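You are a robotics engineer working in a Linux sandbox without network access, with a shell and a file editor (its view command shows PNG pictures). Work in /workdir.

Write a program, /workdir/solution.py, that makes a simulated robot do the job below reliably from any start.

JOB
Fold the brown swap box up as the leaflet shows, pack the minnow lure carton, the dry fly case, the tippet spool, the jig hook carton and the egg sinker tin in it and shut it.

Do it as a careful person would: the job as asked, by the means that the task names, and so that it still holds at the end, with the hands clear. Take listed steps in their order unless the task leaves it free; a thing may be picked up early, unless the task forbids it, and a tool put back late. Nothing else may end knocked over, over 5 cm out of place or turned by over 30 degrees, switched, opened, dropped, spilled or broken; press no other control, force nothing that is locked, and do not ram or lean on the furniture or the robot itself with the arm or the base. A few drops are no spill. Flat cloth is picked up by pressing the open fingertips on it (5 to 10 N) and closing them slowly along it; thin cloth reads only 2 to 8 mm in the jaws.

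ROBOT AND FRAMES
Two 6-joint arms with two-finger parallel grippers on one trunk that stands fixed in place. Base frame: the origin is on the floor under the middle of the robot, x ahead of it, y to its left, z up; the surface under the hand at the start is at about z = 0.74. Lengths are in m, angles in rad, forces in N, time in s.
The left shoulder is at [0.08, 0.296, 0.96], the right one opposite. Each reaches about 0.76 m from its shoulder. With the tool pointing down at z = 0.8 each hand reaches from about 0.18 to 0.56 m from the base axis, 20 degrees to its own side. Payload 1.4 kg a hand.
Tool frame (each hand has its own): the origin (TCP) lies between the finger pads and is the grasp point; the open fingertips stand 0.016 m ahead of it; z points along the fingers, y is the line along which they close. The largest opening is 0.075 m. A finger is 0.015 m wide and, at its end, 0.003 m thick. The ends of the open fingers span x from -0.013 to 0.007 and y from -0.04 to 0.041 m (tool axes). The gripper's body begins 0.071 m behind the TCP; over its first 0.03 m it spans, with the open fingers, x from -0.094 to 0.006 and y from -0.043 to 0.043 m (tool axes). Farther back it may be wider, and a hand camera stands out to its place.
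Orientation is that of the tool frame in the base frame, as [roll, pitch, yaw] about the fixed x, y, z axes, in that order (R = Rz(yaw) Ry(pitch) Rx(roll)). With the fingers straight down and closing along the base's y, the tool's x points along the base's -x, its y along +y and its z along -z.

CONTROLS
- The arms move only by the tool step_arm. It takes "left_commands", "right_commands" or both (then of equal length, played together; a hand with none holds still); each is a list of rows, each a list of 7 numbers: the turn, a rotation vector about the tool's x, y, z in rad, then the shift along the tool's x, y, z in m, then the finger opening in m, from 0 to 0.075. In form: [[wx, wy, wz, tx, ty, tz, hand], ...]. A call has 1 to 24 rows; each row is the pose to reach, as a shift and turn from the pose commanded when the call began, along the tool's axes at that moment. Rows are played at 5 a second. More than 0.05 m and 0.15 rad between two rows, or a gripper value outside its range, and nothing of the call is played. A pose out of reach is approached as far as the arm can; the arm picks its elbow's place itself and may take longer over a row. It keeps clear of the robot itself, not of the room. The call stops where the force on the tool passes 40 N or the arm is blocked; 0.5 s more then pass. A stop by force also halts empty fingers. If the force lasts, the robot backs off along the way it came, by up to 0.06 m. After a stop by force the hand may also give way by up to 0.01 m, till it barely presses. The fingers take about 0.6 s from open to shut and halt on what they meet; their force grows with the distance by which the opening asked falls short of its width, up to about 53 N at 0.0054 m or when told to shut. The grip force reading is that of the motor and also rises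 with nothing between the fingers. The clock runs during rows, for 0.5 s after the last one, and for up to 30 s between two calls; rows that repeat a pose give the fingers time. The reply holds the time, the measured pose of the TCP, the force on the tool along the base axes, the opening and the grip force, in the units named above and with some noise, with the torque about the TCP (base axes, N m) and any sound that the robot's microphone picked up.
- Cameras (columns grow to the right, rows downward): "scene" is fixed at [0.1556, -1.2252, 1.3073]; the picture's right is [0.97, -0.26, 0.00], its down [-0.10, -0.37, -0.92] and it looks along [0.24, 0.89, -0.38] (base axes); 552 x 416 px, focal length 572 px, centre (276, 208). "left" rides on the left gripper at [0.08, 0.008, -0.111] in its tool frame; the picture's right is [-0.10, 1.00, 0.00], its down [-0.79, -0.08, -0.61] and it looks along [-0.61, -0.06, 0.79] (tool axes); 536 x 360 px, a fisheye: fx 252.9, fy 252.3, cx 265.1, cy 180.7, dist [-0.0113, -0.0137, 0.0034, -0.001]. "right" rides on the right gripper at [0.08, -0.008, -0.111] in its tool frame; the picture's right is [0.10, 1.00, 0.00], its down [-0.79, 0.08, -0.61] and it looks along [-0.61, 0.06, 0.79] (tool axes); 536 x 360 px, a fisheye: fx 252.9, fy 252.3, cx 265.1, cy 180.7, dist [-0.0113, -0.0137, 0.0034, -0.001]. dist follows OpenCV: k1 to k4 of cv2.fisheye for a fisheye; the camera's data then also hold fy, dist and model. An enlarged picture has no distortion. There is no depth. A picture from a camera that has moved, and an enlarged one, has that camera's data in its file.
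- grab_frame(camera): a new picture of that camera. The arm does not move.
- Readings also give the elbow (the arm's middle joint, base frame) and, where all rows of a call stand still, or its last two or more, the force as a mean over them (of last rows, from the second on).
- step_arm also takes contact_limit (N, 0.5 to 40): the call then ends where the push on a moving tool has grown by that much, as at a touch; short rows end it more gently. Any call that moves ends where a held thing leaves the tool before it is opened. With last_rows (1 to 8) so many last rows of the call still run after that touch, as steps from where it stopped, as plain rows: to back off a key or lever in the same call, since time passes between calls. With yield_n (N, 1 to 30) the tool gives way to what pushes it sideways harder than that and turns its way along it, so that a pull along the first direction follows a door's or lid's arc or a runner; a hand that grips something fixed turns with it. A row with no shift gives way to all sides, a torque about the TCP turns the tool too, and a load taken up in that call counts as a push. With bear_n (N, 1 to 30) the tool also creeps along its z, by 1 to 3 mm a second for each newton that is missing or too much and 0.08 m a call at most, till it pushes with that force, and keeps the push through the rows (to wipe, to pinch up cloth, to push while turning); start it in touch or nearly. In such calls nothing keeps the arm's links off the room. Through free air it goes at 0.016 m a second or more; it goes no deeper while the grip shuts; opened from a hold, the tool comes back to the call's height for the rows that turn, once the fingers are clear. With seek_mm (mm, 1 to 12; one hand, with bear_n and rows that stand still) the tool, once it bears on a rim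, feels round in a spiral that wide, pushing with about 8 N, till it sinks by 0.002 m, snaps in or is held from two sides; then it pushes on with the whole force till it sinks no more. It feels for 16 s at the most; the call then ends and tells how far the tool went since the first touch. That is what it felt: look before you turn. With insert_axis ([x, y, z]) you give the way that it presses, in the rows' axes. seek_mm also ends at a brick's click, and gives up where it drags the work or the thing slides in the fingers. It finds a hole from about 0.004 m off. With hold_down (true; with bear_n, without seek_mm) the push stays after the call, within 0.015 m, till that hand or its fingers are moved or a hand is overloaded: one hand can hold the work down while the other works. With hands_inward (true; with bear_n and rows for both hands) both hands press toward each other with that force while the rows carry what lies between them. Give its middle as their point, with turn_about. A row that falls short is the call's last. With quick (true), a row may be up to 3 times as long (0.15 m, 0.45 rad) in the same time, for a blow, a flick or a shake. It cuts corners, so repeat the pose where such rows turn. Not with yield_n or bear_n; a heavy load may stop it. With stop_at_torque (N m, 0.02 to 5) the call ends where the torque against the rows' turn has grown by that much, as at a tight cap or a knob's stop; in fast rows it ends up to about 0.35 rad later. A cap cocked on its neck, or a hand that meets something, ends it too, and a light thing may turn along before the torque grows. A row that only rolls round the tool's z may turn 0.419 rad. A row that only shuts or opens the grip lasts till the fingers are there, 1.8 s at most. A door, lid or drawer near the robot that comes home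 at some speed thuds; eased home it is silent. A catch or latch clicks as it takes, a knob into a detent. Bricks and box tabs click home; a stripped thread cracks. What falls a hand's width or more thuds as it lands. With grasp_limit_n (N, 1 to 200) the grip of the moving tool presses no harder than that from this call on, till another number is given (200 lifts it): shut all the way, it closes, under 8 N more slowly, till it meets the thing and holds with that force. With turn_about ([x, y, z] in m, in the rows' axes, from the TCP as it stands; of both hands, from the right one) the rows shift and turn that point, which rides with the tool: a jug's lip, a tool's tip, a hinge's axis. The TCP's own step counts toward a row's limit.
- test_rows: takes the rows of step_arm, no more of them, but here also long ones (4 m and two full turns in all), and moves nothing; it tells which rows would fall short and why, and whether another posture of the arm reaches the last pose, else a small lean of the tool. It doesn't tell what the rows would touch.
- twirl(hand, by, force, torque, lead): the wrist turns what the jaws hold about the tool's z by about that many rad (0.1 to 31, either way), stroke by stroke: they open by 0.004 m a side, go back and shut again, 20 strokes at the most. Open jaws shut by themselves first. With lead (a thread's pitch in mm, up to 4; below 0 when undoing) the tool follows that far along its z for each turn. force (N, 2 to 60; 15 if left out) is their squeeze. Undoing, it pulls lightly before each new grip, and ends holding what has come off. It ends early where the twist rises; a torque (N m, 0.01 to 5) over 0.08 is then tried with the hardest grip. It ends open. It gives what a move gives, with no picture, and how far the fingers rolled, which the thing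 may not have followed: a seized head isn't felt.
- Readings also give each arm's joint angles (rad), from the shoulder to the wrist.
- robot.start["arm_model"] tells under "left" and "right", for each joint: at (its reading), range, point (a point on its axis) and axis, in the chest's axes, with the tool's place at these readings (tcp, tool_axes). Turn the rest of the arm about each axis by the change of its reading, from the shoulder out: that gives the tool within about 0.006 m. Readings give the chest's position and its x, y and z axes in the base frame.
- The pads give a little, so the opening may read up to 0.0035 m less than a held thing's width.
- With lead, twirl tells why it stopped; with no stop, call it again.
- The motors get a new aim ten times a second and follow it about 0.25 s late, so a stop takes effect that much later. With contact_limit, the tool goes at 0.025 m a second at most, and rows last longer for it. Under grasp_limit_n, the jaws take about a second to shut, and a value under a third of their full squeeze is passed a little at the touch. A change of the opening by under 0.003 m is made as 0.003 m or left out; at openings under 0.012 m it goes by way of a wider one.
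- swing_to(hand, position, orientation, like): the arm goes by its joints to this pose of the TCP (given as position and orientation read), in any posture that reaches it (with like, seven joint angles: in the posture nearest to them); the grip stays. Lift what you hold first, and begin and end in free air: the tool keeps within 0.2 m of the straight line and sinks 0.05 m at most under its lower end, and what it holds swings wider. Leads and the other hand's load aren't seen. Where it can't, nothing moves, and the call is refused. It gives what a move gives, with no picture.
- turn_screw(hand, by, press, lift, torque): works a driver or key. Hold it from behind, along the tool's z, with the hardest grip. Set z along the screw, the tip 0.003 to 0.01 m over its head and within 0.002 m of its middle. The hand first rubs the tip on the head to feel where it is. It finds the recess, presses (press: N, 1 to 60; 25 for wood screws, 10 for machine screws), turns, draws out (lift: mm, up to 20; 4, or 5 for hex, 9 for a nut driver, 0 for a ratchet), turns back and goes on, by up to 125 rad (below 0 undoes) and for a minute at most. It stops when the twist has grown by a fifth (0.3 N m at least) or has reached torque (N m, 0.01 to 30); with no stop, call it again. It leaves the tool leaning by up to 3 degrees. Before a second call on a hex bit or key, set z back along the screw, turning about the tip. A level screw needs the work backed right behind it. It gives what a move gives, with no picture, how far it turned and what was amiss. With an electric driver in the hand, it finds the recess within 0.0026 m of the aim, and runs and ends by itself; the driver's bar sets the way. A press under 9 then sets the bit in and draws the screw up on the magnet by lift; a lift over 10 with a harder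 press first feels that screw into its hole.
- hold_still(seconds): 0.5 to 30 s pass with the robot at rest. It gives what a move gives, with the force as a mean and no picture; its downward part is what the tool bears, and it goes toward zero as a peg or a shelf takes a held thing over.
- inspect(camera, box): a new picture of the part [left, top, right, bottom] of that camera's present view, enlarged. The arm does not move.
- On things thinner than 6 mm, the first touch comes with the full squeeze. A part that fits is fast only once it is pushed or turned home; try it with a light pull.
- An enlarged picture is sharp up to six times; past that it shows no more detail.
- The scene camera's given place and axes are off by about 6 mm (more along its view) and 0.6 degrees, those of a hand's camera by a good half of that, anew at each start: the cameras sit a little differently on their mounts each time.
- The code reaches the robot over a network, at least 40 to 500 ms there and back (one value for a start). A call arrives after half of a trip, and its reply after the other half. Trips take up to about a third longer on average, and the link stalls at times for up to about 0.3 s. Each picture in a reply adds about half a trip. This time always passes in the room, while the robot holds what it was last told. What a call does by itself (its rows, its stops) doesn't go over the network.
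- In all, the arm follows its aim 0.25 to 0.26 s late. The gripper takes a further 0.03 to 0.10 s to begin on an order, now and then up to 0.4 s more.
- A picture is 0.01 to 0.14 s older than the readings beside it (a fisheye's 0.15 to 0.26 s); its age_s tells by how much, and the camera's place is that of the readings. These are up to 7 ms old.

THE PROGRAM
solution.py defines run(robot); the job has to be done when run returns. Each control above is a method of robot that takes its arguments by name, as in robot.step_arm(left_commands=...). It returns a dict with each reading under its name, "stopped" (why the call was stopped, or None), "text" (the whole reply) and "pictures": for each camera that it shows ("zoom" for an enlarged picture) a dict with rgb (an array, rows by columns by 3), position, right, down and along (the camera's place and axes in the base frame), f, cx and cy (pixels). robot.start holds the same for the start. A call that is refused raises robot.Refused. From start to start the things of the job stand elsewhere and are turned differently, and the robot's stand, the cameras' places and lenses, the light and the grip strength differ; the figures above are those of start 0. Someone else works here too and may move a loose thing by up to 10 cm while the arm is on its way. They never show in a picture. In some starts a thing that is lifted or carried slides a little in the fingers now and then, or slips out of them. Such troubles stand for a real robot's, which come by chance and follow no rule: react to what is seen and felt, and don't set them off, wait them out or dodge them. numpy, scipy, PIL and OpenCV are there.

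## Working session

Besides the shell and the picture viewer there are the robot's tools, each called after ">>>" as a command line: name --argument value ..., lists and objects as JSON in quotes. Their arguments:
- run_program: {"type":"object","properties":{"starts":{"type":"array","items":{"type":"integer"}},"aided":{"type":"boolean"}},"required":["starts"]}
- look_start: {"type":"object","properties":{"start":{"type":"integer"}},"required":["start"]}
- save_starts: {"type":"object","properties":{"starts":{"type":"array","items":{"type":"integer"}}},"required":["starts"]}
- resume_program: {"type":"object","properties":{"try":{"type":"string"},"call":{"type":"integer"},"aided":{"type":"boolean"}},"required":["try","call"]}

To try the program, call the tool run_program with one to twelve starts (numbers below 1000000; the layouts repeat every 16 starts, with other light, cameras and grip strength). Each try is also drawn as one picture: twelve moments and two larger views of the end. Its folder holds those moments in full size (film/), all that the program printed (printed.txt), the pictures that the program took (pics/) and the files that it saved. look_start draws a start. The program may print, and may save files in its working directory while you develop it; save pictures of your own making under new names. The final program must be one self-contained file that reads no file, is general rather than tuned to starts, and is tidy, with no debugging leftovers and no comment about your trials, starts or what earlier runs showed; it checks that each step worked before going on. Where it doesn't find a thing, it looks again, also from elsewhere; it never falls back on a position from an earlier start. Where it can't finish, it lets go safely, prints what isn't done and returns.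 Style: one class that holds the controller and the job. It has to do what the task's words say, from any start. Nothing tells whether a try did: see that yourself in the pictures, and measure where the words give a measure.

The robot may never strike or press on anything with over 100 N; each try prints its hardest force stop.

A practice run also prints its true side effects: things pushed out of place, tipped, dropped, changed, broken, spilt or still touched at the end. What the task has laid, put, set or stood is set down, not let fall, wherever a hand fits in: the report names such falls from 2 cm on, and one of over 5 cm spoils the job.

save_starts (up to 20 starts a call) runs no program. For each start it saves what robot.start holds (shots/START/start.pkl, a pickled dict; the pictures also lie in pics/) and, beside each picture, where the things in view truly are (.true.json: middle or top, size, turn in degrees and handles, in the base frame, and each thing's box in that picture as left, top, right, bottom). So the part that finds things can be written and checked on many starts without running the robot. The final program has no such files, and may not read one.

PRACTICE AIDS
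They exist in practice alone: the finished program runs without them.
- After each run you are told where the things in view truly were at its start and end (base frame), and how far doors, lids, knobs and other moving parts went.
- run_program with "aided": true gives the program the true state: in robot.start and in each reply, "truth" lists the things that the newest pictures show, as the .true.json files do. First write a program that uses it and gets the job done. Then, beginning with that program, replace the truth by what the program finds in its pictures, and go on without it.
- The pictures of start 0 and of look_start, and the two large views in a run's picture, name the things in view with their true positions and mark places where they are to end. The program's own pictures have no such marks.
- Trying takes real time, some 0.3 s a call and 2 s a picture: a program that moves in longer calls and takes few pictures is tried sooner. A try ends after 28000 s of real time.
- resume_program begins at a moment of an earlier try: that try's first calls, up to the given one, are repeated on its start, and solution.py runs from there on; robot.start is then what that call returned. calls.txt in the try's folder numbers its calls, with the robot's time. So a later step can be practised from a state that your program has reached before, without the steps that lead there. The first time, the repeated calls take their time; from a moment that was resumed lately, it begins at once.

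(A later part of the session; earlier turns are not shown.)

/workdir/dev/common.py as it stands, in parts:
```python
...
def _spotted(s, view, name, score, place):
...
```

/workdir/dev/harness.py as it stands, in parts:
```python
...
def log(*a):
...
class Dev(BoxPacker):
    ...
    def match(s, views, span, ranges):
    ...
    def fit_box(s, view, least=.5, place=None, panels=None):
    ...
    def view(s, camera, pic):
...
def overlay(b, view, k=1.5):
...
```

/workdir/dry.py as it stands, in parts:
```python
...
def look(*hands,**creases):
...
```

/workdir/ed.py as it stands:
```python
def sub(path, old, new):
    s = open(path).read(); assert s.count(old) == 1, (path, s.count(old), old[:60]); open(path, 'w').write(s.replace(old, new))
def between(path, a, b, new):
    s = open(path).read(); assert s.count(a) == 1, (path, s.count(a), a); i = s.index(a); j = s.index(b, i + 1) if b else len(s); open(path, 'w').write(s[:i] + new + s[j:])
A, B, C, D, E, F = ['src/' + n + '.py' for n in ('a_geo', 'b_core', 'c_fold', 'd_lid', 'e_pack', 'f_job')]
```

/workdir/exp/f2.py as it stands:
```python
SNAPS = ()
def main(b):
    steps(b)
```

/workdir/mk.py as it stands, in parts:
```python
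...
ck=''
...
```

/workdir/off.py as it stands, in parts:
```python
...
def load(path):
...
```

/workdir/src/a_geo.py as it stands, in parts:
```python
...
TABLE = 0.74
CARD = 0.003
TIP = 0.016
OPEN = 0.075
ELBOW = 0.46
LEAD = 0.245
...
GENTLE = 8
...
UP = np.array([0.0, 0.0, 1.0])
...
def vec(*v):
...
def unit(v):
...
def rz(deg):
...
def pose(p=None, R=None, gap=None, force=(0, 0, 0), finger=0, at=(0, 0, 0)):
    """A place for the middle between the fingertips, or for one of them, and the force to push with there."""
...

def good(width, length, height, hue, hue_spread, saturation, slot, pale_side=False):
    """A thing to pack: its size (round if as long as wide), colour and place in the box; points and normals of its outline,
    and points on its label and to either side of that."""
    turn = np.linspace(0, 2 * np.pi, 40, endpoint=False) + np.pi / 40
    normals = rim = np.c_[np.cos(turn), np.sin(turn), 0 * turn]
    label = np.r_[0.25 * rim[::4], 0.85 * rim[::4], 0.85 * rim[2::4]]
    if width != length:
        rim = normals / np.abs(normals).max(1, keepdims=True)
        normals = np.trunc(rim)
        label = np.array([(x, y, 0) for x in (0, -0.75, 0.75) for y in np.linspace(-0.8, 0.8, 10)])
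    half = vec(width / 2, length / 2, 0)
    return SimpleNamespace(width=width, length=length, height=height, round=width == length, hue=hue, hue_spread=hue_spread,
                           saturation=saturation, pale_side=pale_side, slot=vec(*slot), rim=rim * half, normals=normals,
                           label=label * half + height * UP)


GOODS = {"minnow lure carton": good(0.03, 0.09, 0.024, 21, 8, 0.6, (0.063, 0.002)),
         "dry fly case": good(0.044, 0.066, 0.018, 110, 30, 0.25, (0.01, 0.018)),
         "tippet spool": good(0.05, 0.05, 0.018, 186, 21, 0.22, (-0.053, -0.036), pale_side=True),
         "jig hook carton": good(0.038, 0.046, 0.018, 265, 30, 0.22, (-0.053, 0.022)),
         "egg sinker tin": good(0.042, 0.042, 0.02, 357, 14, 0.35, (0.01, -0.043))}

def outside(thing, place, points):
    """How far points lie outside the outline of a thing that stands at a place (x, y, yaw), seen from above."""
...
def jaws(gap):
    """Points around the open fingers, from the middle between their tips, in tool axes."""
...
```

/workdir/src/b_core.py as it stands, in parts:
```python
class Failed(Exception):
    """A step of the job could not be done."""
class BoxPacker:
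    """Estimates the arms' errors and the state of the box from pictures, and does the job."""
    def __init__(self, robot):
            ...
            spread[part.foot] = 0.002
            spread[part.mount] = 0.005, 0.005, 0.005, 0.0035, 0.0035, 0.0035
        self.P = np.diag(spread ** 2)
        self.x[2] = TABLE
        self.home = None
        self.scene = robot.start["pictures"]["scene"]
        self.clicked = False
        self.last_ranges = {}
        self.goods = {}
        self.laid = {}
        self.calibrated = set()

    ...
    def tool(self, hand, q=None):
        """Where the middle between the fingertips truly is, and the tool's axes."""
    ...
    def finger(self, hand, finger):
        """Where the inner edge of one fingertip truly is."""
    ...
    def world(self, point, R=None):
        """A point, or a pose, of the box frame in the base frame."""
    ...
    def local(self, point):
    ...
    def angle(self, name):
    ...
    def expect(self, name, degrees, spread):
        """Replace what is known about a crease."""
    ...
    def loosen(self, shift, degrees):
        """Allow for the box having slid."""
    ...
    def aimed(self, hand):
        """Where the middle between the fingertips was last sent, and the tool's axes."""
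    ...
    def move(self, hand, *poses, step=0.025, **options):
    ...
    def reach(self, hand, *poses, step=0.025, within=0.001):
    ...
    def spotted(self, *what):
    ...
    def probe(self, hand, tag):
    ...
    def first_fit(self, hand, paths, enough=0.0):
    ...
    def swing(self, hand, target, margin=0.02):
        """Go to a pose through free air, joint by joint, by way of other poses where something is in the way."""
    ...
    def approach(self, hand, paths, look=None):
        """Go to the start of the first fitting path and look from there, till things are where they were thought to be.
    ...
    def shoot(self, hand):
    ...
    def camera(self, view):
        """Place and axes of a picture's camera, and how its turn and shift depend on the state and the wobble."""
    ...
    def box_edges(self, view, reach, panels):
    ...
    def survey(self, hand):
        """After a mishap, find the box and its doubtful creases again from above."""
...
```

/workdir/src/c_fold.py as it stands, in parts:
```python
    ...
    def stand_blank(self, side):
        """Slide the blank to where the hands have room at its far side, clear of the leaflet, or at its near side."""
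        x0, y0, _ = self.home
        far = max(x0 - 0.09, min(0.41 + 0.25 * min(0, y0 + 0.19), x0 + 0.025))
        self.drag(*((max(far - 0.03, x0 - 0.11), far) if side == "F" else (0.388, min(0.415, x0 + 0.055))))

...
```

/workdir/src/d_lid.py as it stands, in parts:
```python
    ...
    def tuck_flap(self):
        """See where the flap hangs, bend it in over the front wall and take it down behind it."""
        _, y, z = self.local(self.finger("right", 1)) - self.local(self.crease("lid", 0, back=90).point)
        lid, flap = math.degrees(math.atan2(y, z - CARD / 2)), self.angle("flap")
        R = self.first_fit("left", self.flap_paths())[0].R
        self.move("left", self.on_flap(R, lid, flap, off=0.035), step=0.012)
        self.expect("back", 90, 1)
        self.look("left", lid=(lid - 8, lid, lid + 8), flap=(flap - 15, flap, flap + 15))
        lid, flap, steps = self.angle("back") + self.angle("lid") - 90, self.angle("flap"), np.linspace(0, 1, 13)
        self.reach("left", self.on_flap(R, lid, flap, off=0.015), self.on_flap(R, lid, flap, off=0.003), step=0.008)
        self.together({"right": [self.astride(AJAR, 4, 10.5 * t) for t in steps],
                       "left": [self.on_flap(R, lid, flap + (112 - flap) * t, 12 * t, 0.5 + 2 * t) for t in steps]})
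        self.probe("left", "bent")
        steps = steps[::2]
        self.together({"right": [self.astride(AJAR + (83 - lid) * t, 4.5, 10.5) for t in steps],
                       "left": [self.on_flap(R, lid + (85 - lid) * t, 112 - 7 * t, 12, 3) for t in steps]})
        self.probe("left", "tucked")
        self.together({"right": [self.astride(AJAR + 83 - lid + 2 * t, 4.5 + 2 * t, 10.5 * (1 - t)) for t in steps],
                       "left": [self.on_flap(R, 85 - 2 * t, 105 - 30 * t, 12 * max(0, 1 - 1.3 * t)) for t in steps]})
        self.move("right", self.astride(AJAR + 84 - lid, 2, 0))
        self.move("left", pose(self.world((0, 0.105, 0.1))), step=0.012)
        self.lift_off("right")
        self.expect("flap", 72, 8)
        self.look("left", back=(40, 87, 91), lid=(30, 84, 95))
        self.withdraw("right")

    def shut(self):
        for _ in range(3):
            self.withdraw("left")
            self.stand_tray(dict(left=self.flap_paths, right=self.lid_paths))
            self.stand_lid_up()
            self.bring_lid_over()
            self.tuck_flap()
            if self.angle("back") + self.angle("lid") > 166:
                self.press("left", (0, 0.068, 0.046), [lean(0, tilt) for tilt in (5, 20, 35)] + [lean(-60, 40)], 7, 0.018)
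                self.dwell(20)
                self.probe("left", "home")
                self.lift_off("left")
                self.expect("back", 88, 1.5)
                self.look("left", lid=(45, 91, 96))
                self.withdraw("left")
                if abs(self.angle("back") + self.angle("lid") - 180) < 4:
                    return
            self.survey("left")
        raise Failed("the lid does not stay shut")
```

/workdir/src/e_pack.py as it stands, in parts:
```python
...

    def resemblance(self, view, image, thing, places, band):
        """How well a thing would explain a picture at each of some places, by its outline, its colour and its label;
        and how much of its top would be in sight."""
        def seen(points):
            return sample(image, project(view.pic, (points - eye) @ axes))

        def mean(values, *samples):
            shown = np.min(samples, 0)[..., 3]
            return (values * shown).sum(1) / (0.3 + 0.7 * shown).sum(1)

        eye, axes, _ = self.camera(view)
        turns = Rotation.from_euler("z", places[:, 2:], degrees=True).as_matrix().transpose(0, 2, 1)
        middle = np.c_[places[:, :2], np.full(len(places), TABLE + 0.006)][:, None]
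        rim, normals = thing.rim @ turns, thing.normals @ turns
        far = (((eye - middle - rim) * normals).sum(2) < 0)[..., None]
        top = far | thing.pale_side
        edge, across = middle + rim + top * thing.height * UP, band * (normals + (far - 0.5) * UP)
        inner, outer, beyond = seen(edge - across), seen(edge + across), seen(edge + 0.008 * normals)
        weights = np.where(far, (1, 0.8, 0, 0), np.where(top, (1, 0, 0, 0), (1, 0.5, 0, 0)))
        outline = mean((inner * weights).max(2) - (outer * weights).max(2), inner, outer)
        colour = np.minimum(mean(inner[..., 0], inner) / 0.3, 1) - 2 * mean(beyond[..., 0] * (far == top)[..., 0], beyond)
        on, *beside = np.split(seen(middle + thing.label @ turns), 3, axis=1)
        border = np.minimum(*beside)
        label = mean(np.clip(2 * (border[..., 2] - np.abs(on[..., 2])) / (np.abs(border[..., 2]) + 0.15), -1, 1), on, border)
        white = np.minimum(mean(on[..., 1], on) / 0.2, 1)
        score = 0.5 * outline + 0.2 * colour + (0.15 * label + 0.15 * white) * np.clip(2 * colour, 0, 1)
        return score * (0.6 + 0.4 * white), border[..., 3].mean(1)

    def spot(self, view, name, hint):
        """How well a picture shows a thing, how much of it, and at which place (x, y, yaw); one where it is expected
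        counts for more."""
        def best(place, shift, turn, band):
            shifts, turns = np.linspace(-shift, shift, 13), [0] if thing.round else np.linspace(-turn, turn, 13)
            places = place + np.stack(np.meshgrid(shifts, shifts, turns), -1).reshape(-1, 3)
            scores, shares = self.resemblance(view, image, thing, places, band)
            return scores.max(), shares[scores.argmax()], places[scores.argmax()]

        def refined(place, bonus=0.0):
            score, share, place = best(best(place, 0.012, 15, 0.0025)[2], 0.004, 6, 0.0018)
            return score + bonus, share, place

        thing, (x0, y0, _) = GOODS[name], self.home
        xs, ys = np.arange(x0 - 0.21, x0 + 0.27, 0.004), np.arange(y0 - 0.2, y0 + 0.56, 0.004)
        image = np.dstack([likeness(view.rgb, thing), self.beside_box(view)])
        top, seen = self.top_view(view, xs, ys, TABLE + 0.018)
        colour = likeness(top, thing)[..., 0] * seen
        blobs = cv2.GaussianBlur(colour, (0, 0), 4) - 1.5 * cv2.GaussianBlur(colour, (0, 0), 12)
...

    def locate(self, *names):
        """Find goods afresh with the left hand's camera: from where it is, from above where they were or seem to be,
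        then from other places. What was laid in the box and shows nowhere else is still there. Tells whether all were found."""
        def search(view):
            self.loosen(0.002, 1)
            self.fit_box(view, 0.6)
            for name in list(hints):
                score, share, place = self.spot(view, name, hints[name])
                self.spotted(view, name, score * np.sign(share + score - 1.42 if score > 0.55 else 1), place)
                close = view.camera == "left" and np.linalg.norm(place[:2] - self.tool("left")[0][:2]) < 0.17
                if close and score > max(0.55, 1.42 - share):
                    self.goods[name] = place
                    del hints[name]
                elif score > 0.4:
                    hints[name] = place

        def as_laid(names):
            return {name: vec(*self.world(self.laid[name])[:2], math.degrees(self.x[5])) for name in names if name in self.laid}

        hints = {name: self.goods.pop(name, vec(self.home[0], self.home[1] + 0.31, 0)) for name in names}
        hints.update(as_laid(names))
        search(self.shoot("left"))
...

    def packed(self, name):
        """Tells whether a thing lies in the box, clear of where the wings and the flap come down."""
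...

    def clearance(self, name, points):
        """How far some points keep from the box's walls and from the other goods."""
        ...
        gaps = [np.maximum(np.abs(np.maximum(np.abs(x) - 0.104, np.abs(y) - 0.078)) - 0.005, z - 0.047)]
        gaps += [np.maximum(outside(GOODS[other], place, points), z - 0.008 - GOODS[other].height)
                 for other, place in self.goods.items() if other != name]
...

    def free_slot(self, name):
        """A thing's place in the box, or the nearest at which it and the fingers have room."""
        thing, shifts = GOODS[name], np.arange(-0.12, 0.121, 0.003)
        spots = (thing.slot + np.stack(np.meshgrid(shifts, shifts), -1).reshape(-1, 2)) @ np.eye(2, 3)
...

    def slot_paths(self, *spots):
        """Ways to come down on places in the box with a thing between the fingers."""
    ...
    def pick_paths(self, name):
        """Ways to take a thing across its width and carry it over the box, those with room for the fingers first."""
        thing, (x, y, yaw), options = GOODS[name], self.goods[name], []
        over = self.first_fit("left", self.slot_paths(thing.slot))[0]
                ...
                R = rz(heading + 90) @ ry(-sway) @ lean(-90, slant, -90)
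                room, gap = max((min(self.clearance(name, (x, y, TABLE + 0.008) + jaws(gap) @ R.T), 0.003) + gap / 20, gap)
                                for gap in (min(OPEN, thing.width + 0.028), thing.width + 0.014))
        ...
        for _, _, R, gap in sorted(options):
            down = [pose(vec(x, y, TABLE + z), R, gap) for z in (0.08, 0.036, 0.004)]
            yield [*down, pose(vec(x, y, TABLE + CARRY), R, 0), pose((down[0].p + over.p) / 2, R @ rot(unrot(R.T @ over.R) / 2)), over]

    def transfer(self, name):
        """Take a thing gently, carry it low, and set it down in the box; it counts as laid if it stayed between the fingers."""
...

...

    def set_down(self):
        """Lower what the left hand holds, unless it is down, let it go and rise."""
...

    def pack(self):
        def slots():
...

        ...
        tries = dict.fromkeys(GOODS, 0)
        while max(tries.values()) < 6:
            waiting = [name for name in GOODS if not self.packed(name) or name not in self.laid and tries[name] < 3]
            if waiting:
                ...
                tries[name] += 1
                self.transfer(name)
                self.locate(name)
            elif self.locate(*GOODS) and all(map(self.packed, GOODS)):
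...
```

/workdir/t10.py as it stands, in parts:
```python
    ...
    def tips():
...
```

```bash
cd /workdir && cat > t36.py <<'E'
"""lateral drift in the picking descents"""
import sys, pickle, glob, re, numpy as np
ns = {}
exec(''.join(open(f).read() for f in sorted(glob.glob('src/[a-z]_*.py'))), ns)
globals().update(ns)
np.set_printoptions(suppress=True, linewidth=200)
for d in sorted(glob.glob('runs/%s_start*' % sys.argv[1])):
    ns_=[int(m) for m in re.findall(r'# *(\d+) +astride', open(d+'/log.txt').read())]
    recs={r[5]:r for r in pickle.load(open(d+'/recs.pkl','rb')) if r[0]=='left' and len(r)>5}
    gs=sorted(glob.glob(d+'/g_*.pkl')); out=[]
    for n in ns_:
        g=[f for f in gs if int(f[-8:-4])<n][-1]; m=pickle.load(open(g,'rb')); n0=int(g[-8:-4])
        b=BoxPacker.__new__(BoxPacker); b.x=m['x']; b.arms=m['arms']; tips=[]
        for k in range(n0,n+1):
            if k in recs:
                r=recs[k]; arm=b.arms['left']; arm.q_sent,arm.q,arm.gap=r[1],r[2],r[6]; tips.append(b.tool('left'))
        i=next((i for i,t in enumerate(tips) if t[0][2]<TABLE+.02),None)
        if i: out.append('%d/%d'%(round((tips[i][0]-tips[i-1][0])@tips[i][1][:,1]*1e3),round((tips[-1][0]-tips[i-1][0])@tips[i][1][:,1]*1e3)))
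    print(d[5:],' '.join(out))
E
python3 t36.py '05[78]'; grep -n 'def press' -B1 -A48 src/c_fold.py
```

```text
057_start17 -3/-5 0/6 -5/-3 -5/-6 1/4 2/1
057_start18 -2/0 -2/-1 0/2 0/1 1/-1 1/0
057_start21 -3/-3 1/1 -1/1 -1/-1 -2/-2
057_start24 
057_start25 -1/0 -1/-1 0/2 2/-1 5/5 2/2 4/5 2/1 4/3 0/2
057_start26 -1/0 -4/-1 1/-2 -3/0 -4/-1 3/5 -8/-7 2/-2
057_start30 -1/-5 -2/-2 3/2 1/0 -1/0 -5/-7
057_start39 -2/-2 -1/-2 0/1 -1/0 -1/0
057_start47 4/5 -3/0 4/6 -2/2 -3/4
057_start9 -3/1 -3/1 -10/-4 -1/2 1/7 2/1
058_start24 -7/-8 2/-1 0/0 8/6 3/-1
058_start32 0/0 -2/0 -3/1 0/3 -2/-1
058_start35 -2/-1 -2/-1 -2/2 -1/0 -3/-2
058_start36 3/1 1/-2 0/-3 -2/-1 2/1
058_start38 -1/-1 0/1 -2/-1 0/0 0/0
058_start41 -1/1 -1/1 0/0 3/4 0/1 2/1
058_start42 0/2 -3/1 2/0 -3/0 -3/0 9/4
058_start43 -3/-1 -2/2 1/-1 7/1
058_start44 -3/-6 0/-3 -1/-1 -4/-1 0/2
058_start45 4/8 0/2 -4/0 -3/0 -3/-2 3/1 3/5
058_start46 -10/-7 -1/0 0/1 -4/0 -4/-1 -2/1
058_start55 0/0 -1/-1 1/-1 -1/0 0/-2
19-
20:    def press(self, hand, spot, turns, force, gap=0.0):
21-        """Come down on a spot of the box and bear on it."""
22-        def paths():
23-            for R in turns:
24-                yield [pose(self.world(spot) + rise * UP, self.facing(R), gap, -push * UP)
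25-                       for rise, push in ((0.075, 0), (0.012, 0), (0, 1), (0, 1), (0, force))]
26-
27-        poses = self.approach(hand, paths)
28-        self.move(hand, *poses[:2])
29-        self.move(hand, *poses[2:4], step=0.004)
30-        if not any(self.move(hand, pose(poses[4].p, force=-share * force * UP)) for share in (1, 0.9, 0.75)):
31-            raise Failed("the %s hand cannot bear on the box" % hand)
32-
33-    def hold(self, hand):
34-        """Pin the base to the table with the shut fingertips, from the hand's own side, unless they pin it."""
35-        way, y, force = (-1, 0.05, 28) if hand == "left" else (1, -0.045, 20)
36-        if not self.arms[hand].wrench.any():
37-            self.withdraw(*HANDS)
38-            self.press(hand, (0, y, 0.001), [lean(way * heading, tilt, way * roll) for heading, tilt, roll in (
39-                (80, 35, 80), (70, 35, 45), (65, 36, 20), (60, 40, 0), (65, 46, 20))], force)
40-
41-    def lift_off(self, hand, gap=None):
42-        """Stop pushing, open the fingers if asked to, and rise."""
43-        self.move(hand, pose())
44-        if gap:
45-            self.move(hand, pose(gap=min(OPEN, max(gap, self.arms[hand].gap + 0.01))), pose())
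46-        self.move(hand, pose(self.tool(hand)[0] + 0.06 * UP))
47-
48-    def withdraw(self, *hands):
49-        """Take hands off the box and out of the way."""
50-        for hand in hands:
51-            arm = self.arms[hand]
52-            grips = arm.grip == 0 and arm.gap > 0.001
53-            if grips or arm.wrench.any():
54-                self.lift_off(hand, 0.03 if grips else None)
55-        for hand in hands:
56-            if np.linalg.norm(self.tool(hand)[0] - PARK[hand]) > 0.03:
57-                self.swing(hand, pose(PARK[hand], DOWN, 0))
58-
59-    def carried(self, hand, origin, turn, force=(0, 0, 0)):
60-        """The pose of a hand that the box follows, for the box to stand at another place."""
61-        (p, R), (here, facing) = self.aimed(hand), self.box_frame()
62-        return pose(origin + turn @ facing.T @ (p - here), turn @ facing.T @ R, force=force)
63-
64-    def placed(self, x, y, yaw):
65-        self.x[[0, 1, 5]] = x, y, math.radians(yaw)
66-        self.loosen(0.006, 2)
67-
68-    def drag(self, low, high):
```

```bash
cd /workdir && python3 t30.py 058 v | cut -c1-200; python3 t34.py 058 | cut -c1-200; grep -n 'def spotted' -A16 dev/common.py; cat mk.py | head -40
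```

```text
058_start24 m(  1   1  2) d(  0   5  2) t(  5   0  0) j(  5   6 -2) e(  6  -3  0)
058_start32 m( -0  10  0) d( -0   6  1) t( -1   8  0) j( -2  14  0) e( -2   5  0)
058_start35 m( -2   5  2) d( -2   4 -3) t( -0   4  0) j( -3   2  1) e(  4   1  0)
058_start36 m(  2   2 -1) d(  1   5 -1) t(  4   4  0) j(  3   4  0) e(  2   0  0)
058_start38 m( -2   4  1) d( -6   3  0) t( -1  -0  0) j( -1   6  0) e( -2   5  0)
058_start41 m(  3   2  1) d(  4   1  0) t( -2 -10  0) j( -1   4  0) e(  6 -11  0)
058_start42 m(  2   3  0) d(  2   6 -1) t(  4   4  0) j( -5   9 -1) e(  3   5  0)
058_start43 m(  1   0  0) t(  1  12  0) j( -0  14 -1) e(  2   2  0)
058_start44 m(  2   0  1) d( -3   3  2) t(  3  -5  0) j(  2   1 -1) e(  1   1  0)
058_start45 m( -1   9  1) d( -1  12  4) t( -2   0  0) j( -3  13 -4) e(  4   5  0)
058_start46 m( -1   4  0) d( -6  -1 -1) t(  0  -2  0) j( -3  11  3) e(  4 -10  0)
058_start55 m( -2   1  1) d( -0   3 -2) t( -2 -15  0) j( -1   5 -3) e(  0   1  0)
minnow 12 mean [0.3 3.4 0.7] sd [1.7 3.1 0.8] min [-2.  0. -1.] max [ 3. 10.  2.]
dry fl 11 mean [-1.1  4.3  0.1] sd [2.8 3.2 1.9] min [-6. -1. -3.] max [ 4. 12.  4.]
tippet 12 mean [ 0.7 -0.1  0. ] sd [2.3 7.2 0. ] min [ -2. -15.   0.] max [ 5. 12.  0.]
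jig ho 12 mean [-0.6  7.6 -0.7] sd [2.7 4.4 1.7] min [-5.  1. -4.] max [ 5. 14.  3.]
egg si 12 mean [2.3 0.2 0. ] sd [2.6 5.2 0. ] min [ -2. -11.   0.] max [6. 5. 0.]
058_start24 | d -0 -6 lid 74/73 flap 59/66 t r 16 fl 71 z 44 edge 34;
058_start32 | d -1 -5 lid 74/73 flap 58/65 t r 17 fl 70 z 40 edge 31;
058_start35 | d 2 -8 lid 74/72 flap 58/65 t r 19 fl 70 z 41 edge 37;
058_start36 | d -2 -4 lid 73/72 flap 61/65 t r 16 fl 70 z 42 edge 31;
058_start38 | d -1 -5 lid 73/72 flap 61/65 t r 18 fl 70 z 42 edge 34;
058_start41 | d -3 -7 lid 74/73 flap 51/65 | d 1 2 lid 74/73 flap 57/65 t r 19 fl 71 z 39 edge 31;
058_start42 | d -1 -4 lid 73/73 flap 55/64 | d 0 -0 lid 72/73 flap 55/64 t r 22 fl 71 z 37 edge 34;
058_start44 | d -0 -4 lid 73/72 flap 60/62 t r 21 fl 71 z 38 edge 34;
058_start45 | d -3 -7 lid 74/74 flap 61/64 t r 16 fl 72 z 42 edge 31;
058_start46 | d -3 -3 lid 74/73 flap 57/64 t r 17 fl 70 z 42 edge 37;
058_start55 t r 10 fl 43 z 45 edge 47; | d -0 -3 lid 76/77 flap 70/68 t r 15 fl 69 z 40 edge 32;
import sys,base64,zlib,glob,pickle
# mk.py exp.py [ckfile]
src=''.join(open(f).read() for f in sorted(glob.glob('src/*.py')))
ck=''
if len(sys.argv)>2:
    raw=open(sys.argv[2],'rb').read(); ck=base64.b85encode(zlib.compress(raw)).decode(); print('resume at call',pickle.loads(raw)['n'])
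open('solution.py','w').write(src+'\nCHECK = %r\n'%ck+open('dev/harness.py').read()+open('dev/common.py').read()+open(sys.argv[1]).read())
```

```bash
cd /workdir && grep -n 'def \|^[A-Z_a-z.]* = ' dev/harness.py dev/common.py | cut -c1-150 | head -70; cat > t37.py <<'E'
"""box fit share in the packing views"""
from off import *
for a in sys.argv[1:]:
  out=[]
  for f in sorted(glob.glob('runs/%s/g_0[3-9]*.pkl'%a))[:24]:
    b,views,T,fresh,d=load(f); v=views[0]; b.home=d['home']
    if v.camera!='left': continue
    c=b.fit_box(v,0.0); out.append('%s:%d/%d'%(f[-7:-4],c[0],c[1]))
  print(a,' '.join(out))
E
python3 t37.py 058_start42 058_start45 058_start43
```

```text
dev/harness.py:5:RECS = []; T0 = time.time()
dev/harness.py:6:LOG = open('log.txt', 'w')
dev/harness.py:7:def log(*a):
dev/harness.py:10:    def __init__(s, r, n):
dev/harness.py:13:    def eat(s, r):
dev/harness.py:16:    def __getattr__(s, k):
dev/harness.py:18:        def g(**a):
dev/harness.py:30:    def __init__(s, robot):
dev/harness.py:39:    def note(s, reply):
dev/harness.py:42:    def rec(s, h):
dev/harness.py:45:    def mark(s, name):
dev/harness.py:50:    def show(s, h, tag='', finger=0):
dev/harness.py:53:    def angles(s, tag=''):
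dev/harness.py:57:    def snap(s, tag='', at=(0, 0, .02), half=.2):
dev/harness.py:66:    def match(s, views, span, ranges):
dev/harness.py:76:    def fit_box(s, view, least=.5, place=None, panels=None):
dev/harness.py:80:    def view(s, camera, pic):
dev/harness.py:82:def overlay(b, view, k=1.5):
dev/harness.py:89:def run(robot):
dev/common.py:2:TN = {'front wall': 'front', 'wall top': 'top', 'inner wall': 'inner', 'back wall': 'back', 'lid': 'lid', 'lid flap': 'flap'}
dev/common.py:5:def _probe(s, hand, tag):
dev/common.py:8:Dev.probe = _probe
dev/common.py:9:def _trace(s, h, force):
dev/common.py:12:Dev.trace = _trace
dev/common.py:13:Dev.remark = lambda s, *a: None if a[0] == 'fit' and a[2] > 0 else log('  remark', *a)
dev/common.py:14:STEPS = ['find', 'fold_sides', 'fold_ears', 'fold_front', 'fold_back', 'fold_wings', 'pack', 'shut']
dev/common.py:15:def steps(b, last='shut', skip=()):
dev/common.py:21:def _spotted(s, view, name, score, place):
dev/common.py:28:Dev.spotted = _spotted
058_start42 581:353/425 584:0/0 587:167/219 591:256/301 594:161/233 614:236/359 617:166/227 638:253/364 641:118/138 662:88/304 665:146/189 668:108/181 691:389/469 694:190/258 715:52/255 717:51/254 720:304/461 723:316/508 743:326/414 746:354/487 749:310/402 753:193/266
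058_start45 498:325/405 501:147/227 504:246/305 508:11/35 511:160/216 514:129/170 517:145/177 520:142/198 547:336/385 550:103/133 574:327/373 577:108/140 599:262/318 602:148/172 625:396/439 628:133/162 641:170/220 644:293/357 667:318/378 670:138/171 698:164/261 700:163/261 703:303/341
058_start43 511:356/425 514:0/0 517:257/344 520:164/209 536:140/192 539:160/221 552:164/239 555:216/247 576:268/383 579:195/246 603:444/515 606:196/280 621:243/321 624:146/191 627:134/214 630:108/141 653:319/418 656:177/251 659:0/0 662:315/401 666:0/0 669:0/0 672:265/383
```

```bash
cd /workdir && sed -n 20,28p dev/common.py; sed -n 28,50p dev/harness.py; cat > t38.py <<'E'
from off import *
import time
for a in sys.argv[1:]:
    r,s,n=a.split('/'); b,views,T,fresh,d=load('runs/%s_start%s/g_%04d.pkl'%(r,s,int(n))); v=views[0]; b.home=d['home']; b.goods={}
    tb=d['truth']['brown swap box']; x0=b.x.copy(); t0=time.time()
    b.loosen(0.004,2); m=b.match([v],0.016,{}); o=[]
    for name in GOODS:
        t=d['truth'][name]; tl=(np.array(t['centre'])-tb['centre'])@rz(tb['yaw']-180)
        sc,sh,pl=b.spot(v,name,vec(*b.world(tl)[:2],t['yaw']-90)); o.append('%s %.2f %s'%(name[0],sc,((b.local((*pl[:2],0))-tl)[:2]*1e3).round()))
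    print(a,np.round(m,2),((b.x-x0)[:2]*1e3).round(),' '.join(o))
E
python3 t38.py 058/42/662 058/42/715 058/42/717 058/42/720 058/42/723 058/45/700
```

```text
def _spotted(s, view, name, score, place):
    if not hasattr(view, 'saved'):
        view.saved = True
        pickle.dump(dict(views=[{k: v for k, v in view.__dict__.items() if k not in ('rgb', 'edges')}], x=s.x, P=s.P, truth=s.robot.truth, n=s.robot.n, arms=s.arms, home=s.home), open('g_%04d.pkl' % s.robot.n, 'wb'))
    t = s.robot.truth.get(name)
    err = '' if place is None or not t else '%s %.0f' % (((place[:2] - t['centre'][:2]) * 1e3).round(), 0 if GOODS[name].round else (place[2] - t['yaw']) % 180 - 90)
    log('  spot', s.robot.n, view.camera[0], name[:6], '%.2f' % score, err, '' if place is None or not s.calibrated else (s.local(vec(*place[:2], 0))[:2] * 1e3).round())
Dev.spotted = _spotted
        return g
class Dev(BoxPacker):
    def __init__(s, robot):
        s.raw = robot
        if CHECK:
            d = pickle.loads(zlib.decompress(base64.b85decode(CHECK)))
            s.robot = Counter(robot, d.pop('n')); s.robot.truth = d.pop('truth'); s.__dict__.update(d)
            for a in s.arms.values(): rest_pose(a)
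            s.__dict__.setdefault('home', vec(.4, -.09, TABLE)); s.__dict__.setdefault('clicked', False); s.__dict__.setdefault('last_ranges', {}); s.__dict__.setdefault('laid', {})
        else:
            BoxPacker.__init__(s, Counter(robot, 0))
    def note(s, reply):
        for h, a in s.arms.items():
            RECS.append((h, a.q_sent.copy(), a.q.copy(), a.force.copy(), vec(*reply[h + '_wrist_torque']), s.robot.n, a.gap, a.wrench.copy()))
    def rec(s, h):
        a = s.arms[h]; RECS.append((h, a.q_sent.copy(), a.q.copy(), a.force.copy(), vec(*s.robot.last[h + '_wrist_torque'])))
        pickle.dump(RECS, open('recs.pkl', 'wb'))
    def mark(s, name):
        s.send({'right': [(s.arms['right'].q_sent, s.arms['right'].grip)]})
        d = {k: v for k, v in s.__dict__.items() if k not in ('robot', 'raw')}
        d['n'] = s.robot.n; d['truth'] = s.robot.truth
        pickle.dump(d, open('ck_%s.pkl' % name, 'wb')); log('MARK', name, s.robot.n, s.robot.t, 'real %.0f cpu %.0f' % (time.time() - T0, time.process_time()))
    def show(s, h, tag='', finger=0):
058/42/662 [0.52  inf] [0. 0.] m 0.83 [-6. -8.] d 0.91 [-7. -8.] t 1.02 [-9. -7.] j 0.10 [-13. -18.] e 0.10 [-13. -18.]
058/42/715 [0.4 inf] [0. 0.] m 0.73 [-9. -6.] d 0.89 [-12.  -8.] t 1.05 [-12.  -7.] j 0.88 [-12.  -8.] e 0.95 [-11.  -8.]
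058/42/717 [0.34  inf] [0. 0.] m 0.74 [-9. -7.] d 0.89 [-12.  -8.] t 1.04 [-11.  -8.] j 0.89 [-12.  -8.] e 0.94 [-11.  -8.]
058/42/720 [0.65  inf] [-0.  0.] m 0.84 [2. 3.] d 0.90 [1. 3.] t 1.02 [1. 5.] j 0.99 [1. 2.] e 0.88 [1. 2.]
058/42/723 [0.68  inf] [-3.  1.] m 0.83 [-0.  5.] d 0.89 [1. 4.] t 1.00 [1. 4.] j 0.94 [-0.  2.] e 0.93 [-0.  2.]
058/45/700 [0.62  inf] [-0. -0.] m 0.70 [1. 4.] d 0.82 [0. 3.] t 1.09 [2. 2.] j 0.94 [2. 1.] e 0.99 [0. 1.]
```

```bash
cd /workdir && sed -n 82,88p dev/harness.py; cat > t39.py <<'E'
from off import *
ims=[]
for a in sys.argv[1:]:
    r,s,n=a.split('/'); b,views,T,fresh,d=load('runs/%s_start%s/g_%04d.pkl'%(r,s,int(n))); v=views[0]; b.home=d['home']; b.goods={}
    b.box_edges(v,2.5,None); ims.append(overlay(b,v,1.4)); print(a,{k:(round(b.angle(k)),round(T[k])) for k in T if abs(b.angle(k)-T[k])>3}, (b.x[:2]*1e3).round(), np.degrees(b.x[5]).round(1), d['truth']['brown swap box']['centre'], d['truth']['brown swap box']['yaw'], v.q.round(2))
cv2.imwrite('v/a.jpg',np.hstack(ims))
E
python3 t39.py 058/42/717 058/42/720
```

```text
def overlay(b, view, k=1.5):
    im = cv2.resize(view.pic['rgb'][:, :, ::-1], None, fx=k, fy=k, interpolation=cv2.INTER_CUBIC)
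    e = b.edge_profiles(view, 2.5)
    for uv, sc, sp in zip(e.uv, e.score, e.spread):
        j = sc.argmax(); ok = sc[j] > 5 and abs(e.d[j]) < sp + .25
        cv2.circle(im, tuple(np.round(((uv + .5) * k - .5) * 4).astype(int)), 5, (0, 255, 0) if ok else (0, 0, 255), -1, cv2.LINE_AA, 2)
    return im
058/42/717 {'lid': (19, 23), 'flap': (57, 65)} [ 402. -183.] -9.9 [0.403, -0.172, 0.741] 173.0 [ 0.92  1.25  0.51  0.92  1.25 -0.74]
058/42/720 {'lid': (19, 23), 'flap': (57, 65)} [ 401. -183.] -9.3 [0.403, -0.172, 0.741] 173.0 [ 0.98  0.44  1.91  0.22  1.6  -0.96]
```

View /workdir/v/a.jpg

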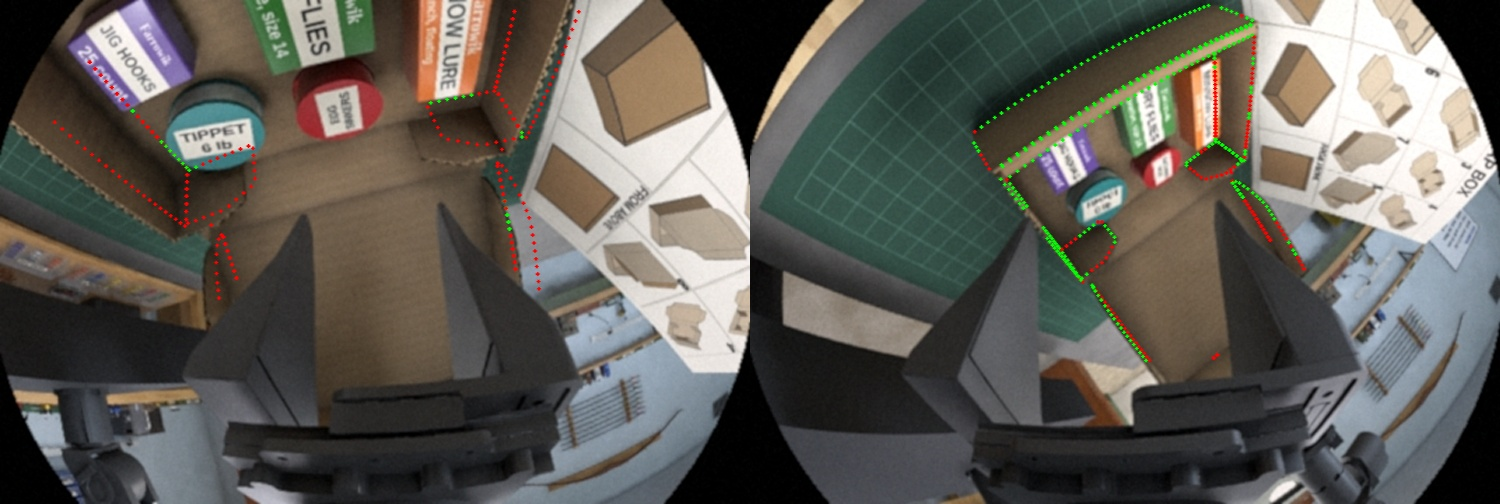

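```bash
cd /workdir && cat > /tmp/e.py <<'E'
from ed import *
sub(A,'CARD = 0.003\n','CARD = 0.003\nBOARD = 0.008\nHEADROOM = 0.04\n')
sub(A,'''def good(width, length, height, hue, hue_spread, saturation, slot, pale_side=False):''','''def good(width, length, height, hue, hue_spread, saturation, slot, pale_side=False, labelled=True):''')
sub(A,'''                           saturation=saturation, pale_side=pale_side, slot=vec(*slot), rim=rim * half, normals=normals,
                           label=label * half + height * UP)
''','''                           saturation=saturation, pale_side=pale_side, slot=vec(*slot), rim=rim * half, normals=normals,
                           label=label * half + height * UP, labelled=labelled)


def upset(thing):
    """A thing as it is when it lies on its label, and on its side."""
    return [good(width, thing.length, height, thing.hue, thing.hue_spread, thing.saturation, thing.slot, thing.pale_side, False)
            for width, height in ((thing.width, thing.height), (thing.height, thing.width))]
''')
sub(B,'''        self.goods = {}
''','''        self.goods = {}
        self.shapes = dict(GOODS)
''')
sub(D,'''        self.expect("flap", 72, 8)
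''','''        self.expect("flap", 72, 2)
''')
sub(D,'''                if abs(self.angle("back") + self.angle("lid") - 180) < 4:
                    return
            self.survey("left")
''','''                if self.angle("back") + self.angle("lid") > 176:
                    return
            self.survey("left")
''')
sub(E,'''        middle = np.c_[places[:, :2], np.full(len(places), TABLE + 0.006)][:, None]
''','''        middle = self.foot(places)[:, None]
''')
sub(E,'''    def resemblance(self''','''    def foot(self, places):
        """The middle of a thing's underside at some places (x, y, yaw), in the box or on the board."""
        points = places * (1, 1, 0) + TABLE * UP
        return points + np.where((np.abs(self.local(points)[..., :2]) < (0.105, 0.085)).all(-1, keepdims=True), CARD, BOARD) * UP

    def resemblance(self''')
sub(E,'''        white = np.minimum(mean(on[..., 1], on) / 0.2, 1)
''','''        white = np.minimum(mean(on[..., 1], on) / 0.2, 1)
        if not thing.labelled:
            label = white = np.clip(3 * mean(on[..., 0], on) - 1.7, 0, 1)
''')
between(E,'    def spot(self','        def best(place','''    def spot(self, view, thing, hint):
        """How well a picture shows a thing, how much of it, and at which place (x, y, yaw); one where it is expected
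        counts for more."""
''')
sub(E,'''        thing, (x0, y0, _) = GOODS[name], self.home
''','''        x0, y0, _ = self.home
''')
between(E,'    def locate(self','        def as_laid','''    def locate(self, *names):
        """Find goods afresh with the left hand's camera: from where it is, from above where they were or seem to be,
        then from other places. What was laid in the box and shows nowhere else is still there. Tells whether all were found."""
        def search(view):
            self.loosen(0.002, 1)
            agree, count = self.fit_box(view, 0.6)
            for name in list(hints):
                score, share, place, thing = *self.spot(view, GOODS[name], hints[name]), GOODS[name]
                for shape in upset(thing) if score < 0.55 else ():
                    other = self.spot(view, shape, hints[name])
                    if other[0] > max(0.75, score):
                        score, share, place, thing = *other, shape
                self.spotted(view, name, score * np.sign(share + score - 1.42 if score > 0.55 else 1), place, thing)
                close = view.camera == "left" and np.linalg.norm(place[:2] - self.tool("left")[0][:2]) < 0.17
                if close and score > max(0.55, 1.42 - share) and (agree > 0.6 * count or name not in self.laid or self.fits(thing, place)):
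                    self.goods[name], self.shapes[name] = place, thing
                    del hints[name]
                elif score > 0.4:
                    hints[name] = place

''')
between(E,'    def packed(self','    def clearance','''    def fits(self, thing, place):
        """Tells whether a thing at a place lies in the box, clear of where the lid, the wings and the flap come down."""
        x, y, _ = self.local(thing.rim @ rz(place[2]).T + self.foot(place)).T
        return np.abs(x).max() < 0.09 and -0.076 < y.min() and y.max() < 0.065 and thing.height < HEADROOM

    def packed(self, name):
        return name in self.goods and self.fits(self.shapes[name], self.goods[name])

''')
sub(E,'outside(GOODS[other], place, points), z - 0.008 - GOODS[other].height)','outside(self.shapes[other], place, points), z - BOARD - self.shapes[other].height)')
sub(E,'thing, shifts = GOODS[name], np','thing, shifts = self.shapes[name], np')
sub(E,'thing, (x, y, yaw), options = GOODS[name], self.goods[name], []','thing, (x, y, yaw), options = self.shapes[name], self.goods[name], []')
sub(E,'(x, y, TABLE + 0.008) + jaws(gap)','(x, y, TABLE + BOARD) + jaws(gap)')
sub(E,'for z in (0.08, 0.036, 0.004)]','for z in (0.08, max(0.036, thing.height + 0.012), 0.004)]')
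between(E,'    def transfer(self','    def set_down','''    def push_aside(self, name, R):
        """Slide a crowded thing toward free room under the fingertips; tip one over that stands too tall."""
        def room(shift):
            rim = thing.rim @ rz(place[2]).T + self.foot(place) + shift
            return min(self.clearance(name, rim), 0.025) - 0.05 * np.linalg.norm(top + shift - self.home - (0, 0.31, 0))

        thing, place = self.shapes[name], self.goods[name]
        gap, depth, force = (thing.width - 0.016, 0, 5) if thing.height < HEADROOM else (thing.width + 0.024, 0.012, 0)
        top = self.foot(place) + (thing.height - depth) * UP
        shift = max((side * (0.03 + depth) * unit(R[:, 1] * (1, 1, 0)) for side in (1, -1)), key=room)
        self.reach("left", pose(top + (0.008 + depth) * UP, R, gap), step=0.012, within=0.002)
        self.move("left", pose(top, force=-force * UP), *[pose(top + shift, force=-force * UP)] * 2, pose(), step=0.004)
        self.probe("left", "aside")
        self.move("left", pose(vec(*(top + shift)[:2], TABLE + 0.08)), pose(gap=OPEN), step=0.01)
        place[:2] += shift[:2]

    def take(self, name, above, touch, wary):
        """Look once more from just above a thing, come down around it and shut gently. Tells whether the fingers hold it."""
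        thing, place = self.shapes[name], self.goods[name]
        self.reach("left", above, step=0.012, within=0.003)
        score, _, seen = self.spot(view := self.shoot("left"), thing, place)
        self.spotted(view, name, score + 10, seen, thing)
        shift = (seen - place) * (1, 1, 0)
        sure = score > 0.55 and np.linalg.norm(shift) < 0.012
        if wary and not sure:
            return False
        self.reach("left", pose(above.p + sure * shift), within=0.0015)
        self.move("left", pose(touch.p + sure * shift), step=0.006)
        self.reach("left", pose(vec(*self.aimed("left")[0][:2], self.tool("left")[0][2] + 0.002)), within=0.0015)
        self.probe("left", "astride")
        if min(self.finger("left", side)[2] for side in (1, -1)) > TABLE + 0.019:
            return False
        shut = pose(self.aimed("left")[0] - (touch.gap - thing.width) / 2 * abs(touch.R[2, 1]) * UP, gap=0)
        return self.move("left", *[shut] * 10, grasp_limit_n=GENTLE) and self.arms["left"].gap > 0.015

    def transfer(self, name, wary):
        """Take a thing, carry it low, and set it down in the box; it counts as laid if it stayed between the fingers.
        While wary, do so only if the thing is plain to see and the fingers have ample room."""
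        def look_again(hand):
            if not self.locate(name):
                raise Failed("the %s is not in sight" % name)

        arm = self.arms["left"]
        if name not in self.goods:
            look_again("left")
        hover, above, touch, lifted, _, over = self.approach("left", lambda: self.pick_paths(name), look_again)
        if np.linalg.norm(self.tool("left")[0] - hover.p) > 0.02:
            self.swing("left", hover)
        thing, foot = self.shapes[name], self.foot(self.goods[name])
        crowded = foot[2] > TABLE + CARD + 0.001 and self.clearance(name, foot + jaws(thing.width + 0.02) @ touch.R.T) < 0.002
        self.laid.pop(name, None)
        if thing.height > HEADROOM or wary and crowded:
            self.push_aside(name, touch.R)
            return
        held = self.take(name, above, touch, wary)
        self.probe("left", "grasp")
        if held and self.move("left", lifted, over, step=0.015) and arm.gap > 0.015:
            self.look()
            slot = self.free_slot(name)
            over, above, down = self.first_fit("left", self.slot_paths(slot))
            if self.reach("left", over, above, step=0.012, within=0.0015) and self.move("left", down, down, step=0.005) and arm.gap > 0.015:
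                self.laid[name] = slot
            self.probe("left", "laid")
        self.goods[name][:2] = self.tool("left")[0][:2]
        self.set_down()

''')
sub(E,'self.transfer(name)\n','self.transfer(name, tries[name] < 3)\n')
sub(E,'while max(tries.values()) < 6:','while max(tries.values()) < 7:')
sub(E,'name not in self.laid and tries[name] < 3]','name not in self.laid and tries[name] < 4]')
sub('dev/common.py','def _spotted(s, view, name, score, place):','def _spotted(s, view, name, score, place, thing):')
sub('dev/common.py',"name[:6], '%.2f' % score,","name[:6] + ('' if thing.labelled else ' UPSET %.3f' % thing.height), '%.2f' % score,")
sub('dev/harness.py',"s.__dict__.setdefault('laid', {})","s.__dict__.setdefault('laid', {}); s.__dict__.setdefault('shapes', dict(GOODS))")
E
PYTHONPATH=. python3 /tmp/e.py; sed -i 's/b.spot(v,name,/b.spot(v,GOODS[name],/' t32.py t38.py; cat > t40.py <<'E'
"""all shapes on saved views: RUNGLOB initials [from] ; prints where an upset shape scores over .55"""
from off import *
from multiprocessing import Pool
def one(f):
    b,views,T,fresh,d=load(f); v=views[0]; b.home=d['home']; b.goods={}; out=[]
    off=b.x[:2]-d['truth']['brown swap box']['centre'][:2]
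    for name in GOODS:
        if name[0] not in sys.argv[2] or name not in d['truth']: continue
        t=d['truth'][name]; hint=vec(*(t['centre'][:2]+off),t['yaw']-90)
        r=[b.spot(v,GOODS[name],hint)]
        if r[0][0]>.55 and len(sys.argv)<5: continue
        r+=[b.spot(v,s,hint) for s in upset(GOODS[name])]
        if max(r[1][0],r[2][0])>.55 or len(sys.argv)>4:
            out.append('%s %s %s z%.0f '%(f[5:-4],v.camera[0],name[:3],t['centre'][2]*1e3)+' | '.join('%.2f %.1f %s'%(sc,sh,((pl[:2]-hint[:2])*1e3).round()) for sc,sh,pl in r))
    return out
if __name__=='__main__':
    cv2.setNumThreads(1); lo,hi=map(int,sys.argv[3].split('-'))
    fs=[f for f in sorted(glob.glob('runs/%s/g_*.pkl'%sys.argv[1])) if lo<=int(f[-8:-4])<=hi]
    with Pool(2) as p: print('\n'.join(sum(p.map(one,fs),[])))
E
python3 t40.py 058_start43 d 650-700 v; python3 t40.py 058_start42 j 740-790 v
```

```text
058_start43/g_0653 l dry z770 0.10 0.0 [-16. -16.] | 0.10 0.0 [-16. -16.] | 0.10 0.0 [-16. -16.]
058_start43/g_0656 l dry z770 0.41 1.0 [-15.  -4.] | 0.29 1.0 [7. 0.] | 0.33 1.0 [-7.  1.]
058_start43/g_0659 l dry z770 0.35 1.0 [-22. -25.] | 0.68 1.0 [-1. -5.] | 0.93 1.0 [-4.  5.]
058_start43/g_0662 l dry z770 0.26 1.0 [-2. -1.] | 0.82 1.0 [-2. -1.] | 1.06 1.0 [0. 1.]
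058_start43/g_0663 s dry z770 0.25 1.0 [-1.  8.] | 0.69 1.0 [13.  9.] | 1.05 1.0 [-1.  3.]
058_start43/g_0666 l dry z770 0.32 1.0 [ 2. -3.] | 0.83 1.0 [15. -1.] | 1.07 1.0 [ 0. -1.]
058_start43/g_0669 l dry z770 0.28 1.0 [-3.  4.] | 0.83 1.0 [-3.  4.] | 1.07 1.0 [-3.  3.]
058_start43/g_0672 l dry z770 0.28 0.5 [-5.  2.] | 0.82 0.5 [-5.  2.] | 1.05 1.0 [ 0. -1.]
058_start43/g_0673 s dry z770 0.20 1.0 [11.  9.] | 0.69 1.0 [11.  7.] | 1.05 1.0 [-2.  2.]
058_start43/g_0677 l dry z770 0.10 0.0 [-16. -16.] | 0.10 0.0 [-16. -16.] | 0.10 0.0 [-16. -16.]
058_start43/g_0681 l dry z770 0.25 1.0 [-9.  2.] | 0.80 1.0 [-9.  2.] | 1.07 1.0 [-5.  3.]
058_start43/g_0685 l dry z770 0.45 1.0 [ 5. -1.] | 0.70 1.0 [ 3. -1.] | 0.76 1.0 [-1. -1.]
058_start43/g_0688 l dry z770 0.10 0.0 [-16. -16.] | 0.10 0.0 [-16. -16.] | 0.10 0.0 [-16. -16.]
058_start43/g_0689 s dry z770 0.25 1.0 [ 0. 11.] | 0.69 1.0 [12.  7.] | 1.05 1.0 [-1.  3.]
058_start43/g_0692 l dry z770 0.35 0.0 [9. 6.] | 0.35 0.0 [9. 6.] | 0.39 0.0 [0. 3.]
058_start43/g_0693 s dry z770 0.20 1.0 [12.  9.] | 0.70 1.0 [11. 48.] | 0.91 1.0 [ 1. -8.]
058_start43/g_0697 l dry z770 0.22 1.0 [-7.  4.] | 0.75 1.0 [-7.  4.] | 1.06 1.0 [-2.  3.]
058_start42/g_0743 l jig z762 0.38 0.8 [ -1. -52.] | 0.82 1.0 [-12. -16.] | 1.03 1.0 [1. 4.]
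058_start42/g_0746 l jig z762 0.37 1.0 [  5. -50.] | 0.82 1.0 [ -5. -15.] | 0.88 1.0 [3. 4.]
058_start42/g_0749 l jig z762 0.26 1.0 [  5. -16.] | 0.80 1.0 [  7. -16.] | 0.99 1.0 [3. 3.]
058_start42/g_0750 s jig z762 0.10 0.0 [-16. -16.] | 0.10 0.0 [-16. -16.] | 0.10 0.0 [-16. -16.]
058_start42/g_0753 l jig z762 0.10 0.0 [-16. -16.] | 0.10 0.0 [-16. -16.] | 0.10 0.0 [-16. -16.]
058_start42/g_0756 l jig z762 0.42 1.0 [11. -5.] | 0.97 1.0 [11. -6.] | 1.00 1.0 [1. 0.]
058_start42/g_0759 l jig z762 0.40 1.0 [  9. -43.] | 0.70 1.0 [ -6. -16.] | 0.88 1.0 [2. 8.]
058_start42/g_0760 s jig z762 0.10 0.0 [-16. -16.] | 0.10 0.0 [-16. -16.] | 0.10 0.0 [-16. -16.]
058_start42/g_0764 l jig z762 0.38 0.7 [  1. -47.] | 0.86 1.0 [ -9. -13.] | 1.04 1.0 [2. 5.]
058_start42/g_0769 l jig z762 0.10 0.0 [-16. -16.] | 0.10 0.0 [-16. -16.] | 0.10 0.0 [-16. -16.]
058_start42/g_0774 l jig z762 0.39 1.0 [ 12. -13.] | 0.87 1.0 [ -7. -11.] | 0.93 1.0 [3. 3.]
058_start42/g_0777 l jig z762 0.44 1.0 [  8. -49.] | 0.69 1.0 [ -4. -16.] | 0.88 1.0 [2. 7.]
058_start42/g_0778 s jig z762 0.10 0.0 [-16. -16.] | 0.10 0.0 [-16. -16.] | 0.10 0.0 [-16. -16.]
058_start42/g_0781 l jig z762 0.38 0.0 [ 12. -12.] | 0.59 0.1 [ -2. -11.] | 0.72 0.3 [-12.   3.]
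058_start42/g_0782 s jig z762 0.10 0.0 [-16. -16.] | 0.10 0.0 [-16. -16.] | 0.10 0.0 [-16. -16.]
058_start42/g_0785 l jig z762 0.38 1.0 [ 9. -1.] | 0.89 1.0 [13. -1.] | 1.09 1.0 [2. 1.]
058_start42/g_0787 l jig z762 0.38 1.0 [ 9. -1.] | 0.89 1.0 [12. -1.] | 1.09 1.0 [2. 1.]
```

```bash
cd /workdir && sed -n 14,20p dev/common.py; sed -n 89,110p dev/harness.py; cat > mkck.py <<'E'
"""mkck.py RUNDIR N [laid initials]: checkpoint from a saved goods view"""
from off import *
d=pickle.load(open(sys.argv[1]+'/ck_fold_wings.pkl','rb')); g=pickle.load(open(sys.argv[1]+'/g_%04d.pkl'%int(sys.argv[2]),'rb'))
for k in ('x','P','arms','n','truth'): d[k]=g[k]
d['laid']={n:vec(*t.slot,0) for n,t in GOODS.items() if len(sys.argv)>3 and n[0] in sys.argv[3]}
pickle.dump(d,open('/tmp/ck.pkl','wb'))
E
python3 mkck.py runs/058_start43 653 mtje; (timeout 1500 python3 t40.py '058_start*' mdtje 400-1200 > /tmp/t40.txt 2>&1 &); python3 mk.py exp/f2.py /tmp/ck.pkl
```

```text
STEPS = ['find', 'fold_sides', 'fold_ears', 'fold_front', 'fold_back', 'fold_wings', 'pack', 'shut']
def steps(b, last='shut', skip=()):
    for k in STEPS[getattr(b, 'done', 0):STEPS.index(last) + 1]:
        log('=====', k)
        if k not in skip and b.persist(getattr(b, k)): return log('GAVE UP')
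        b.done = STEPS.index(k) + 1; b.mark(k)

def run(robot):
    b = Dev(robot)
    try:
        main(b)
    except Exception:
        log(traceback.format_exc()); print(traceback.format_exc()[-600:])
    pickle.dump(RECS, open('recs.pkl', 'wb'))
resume at call 653
```

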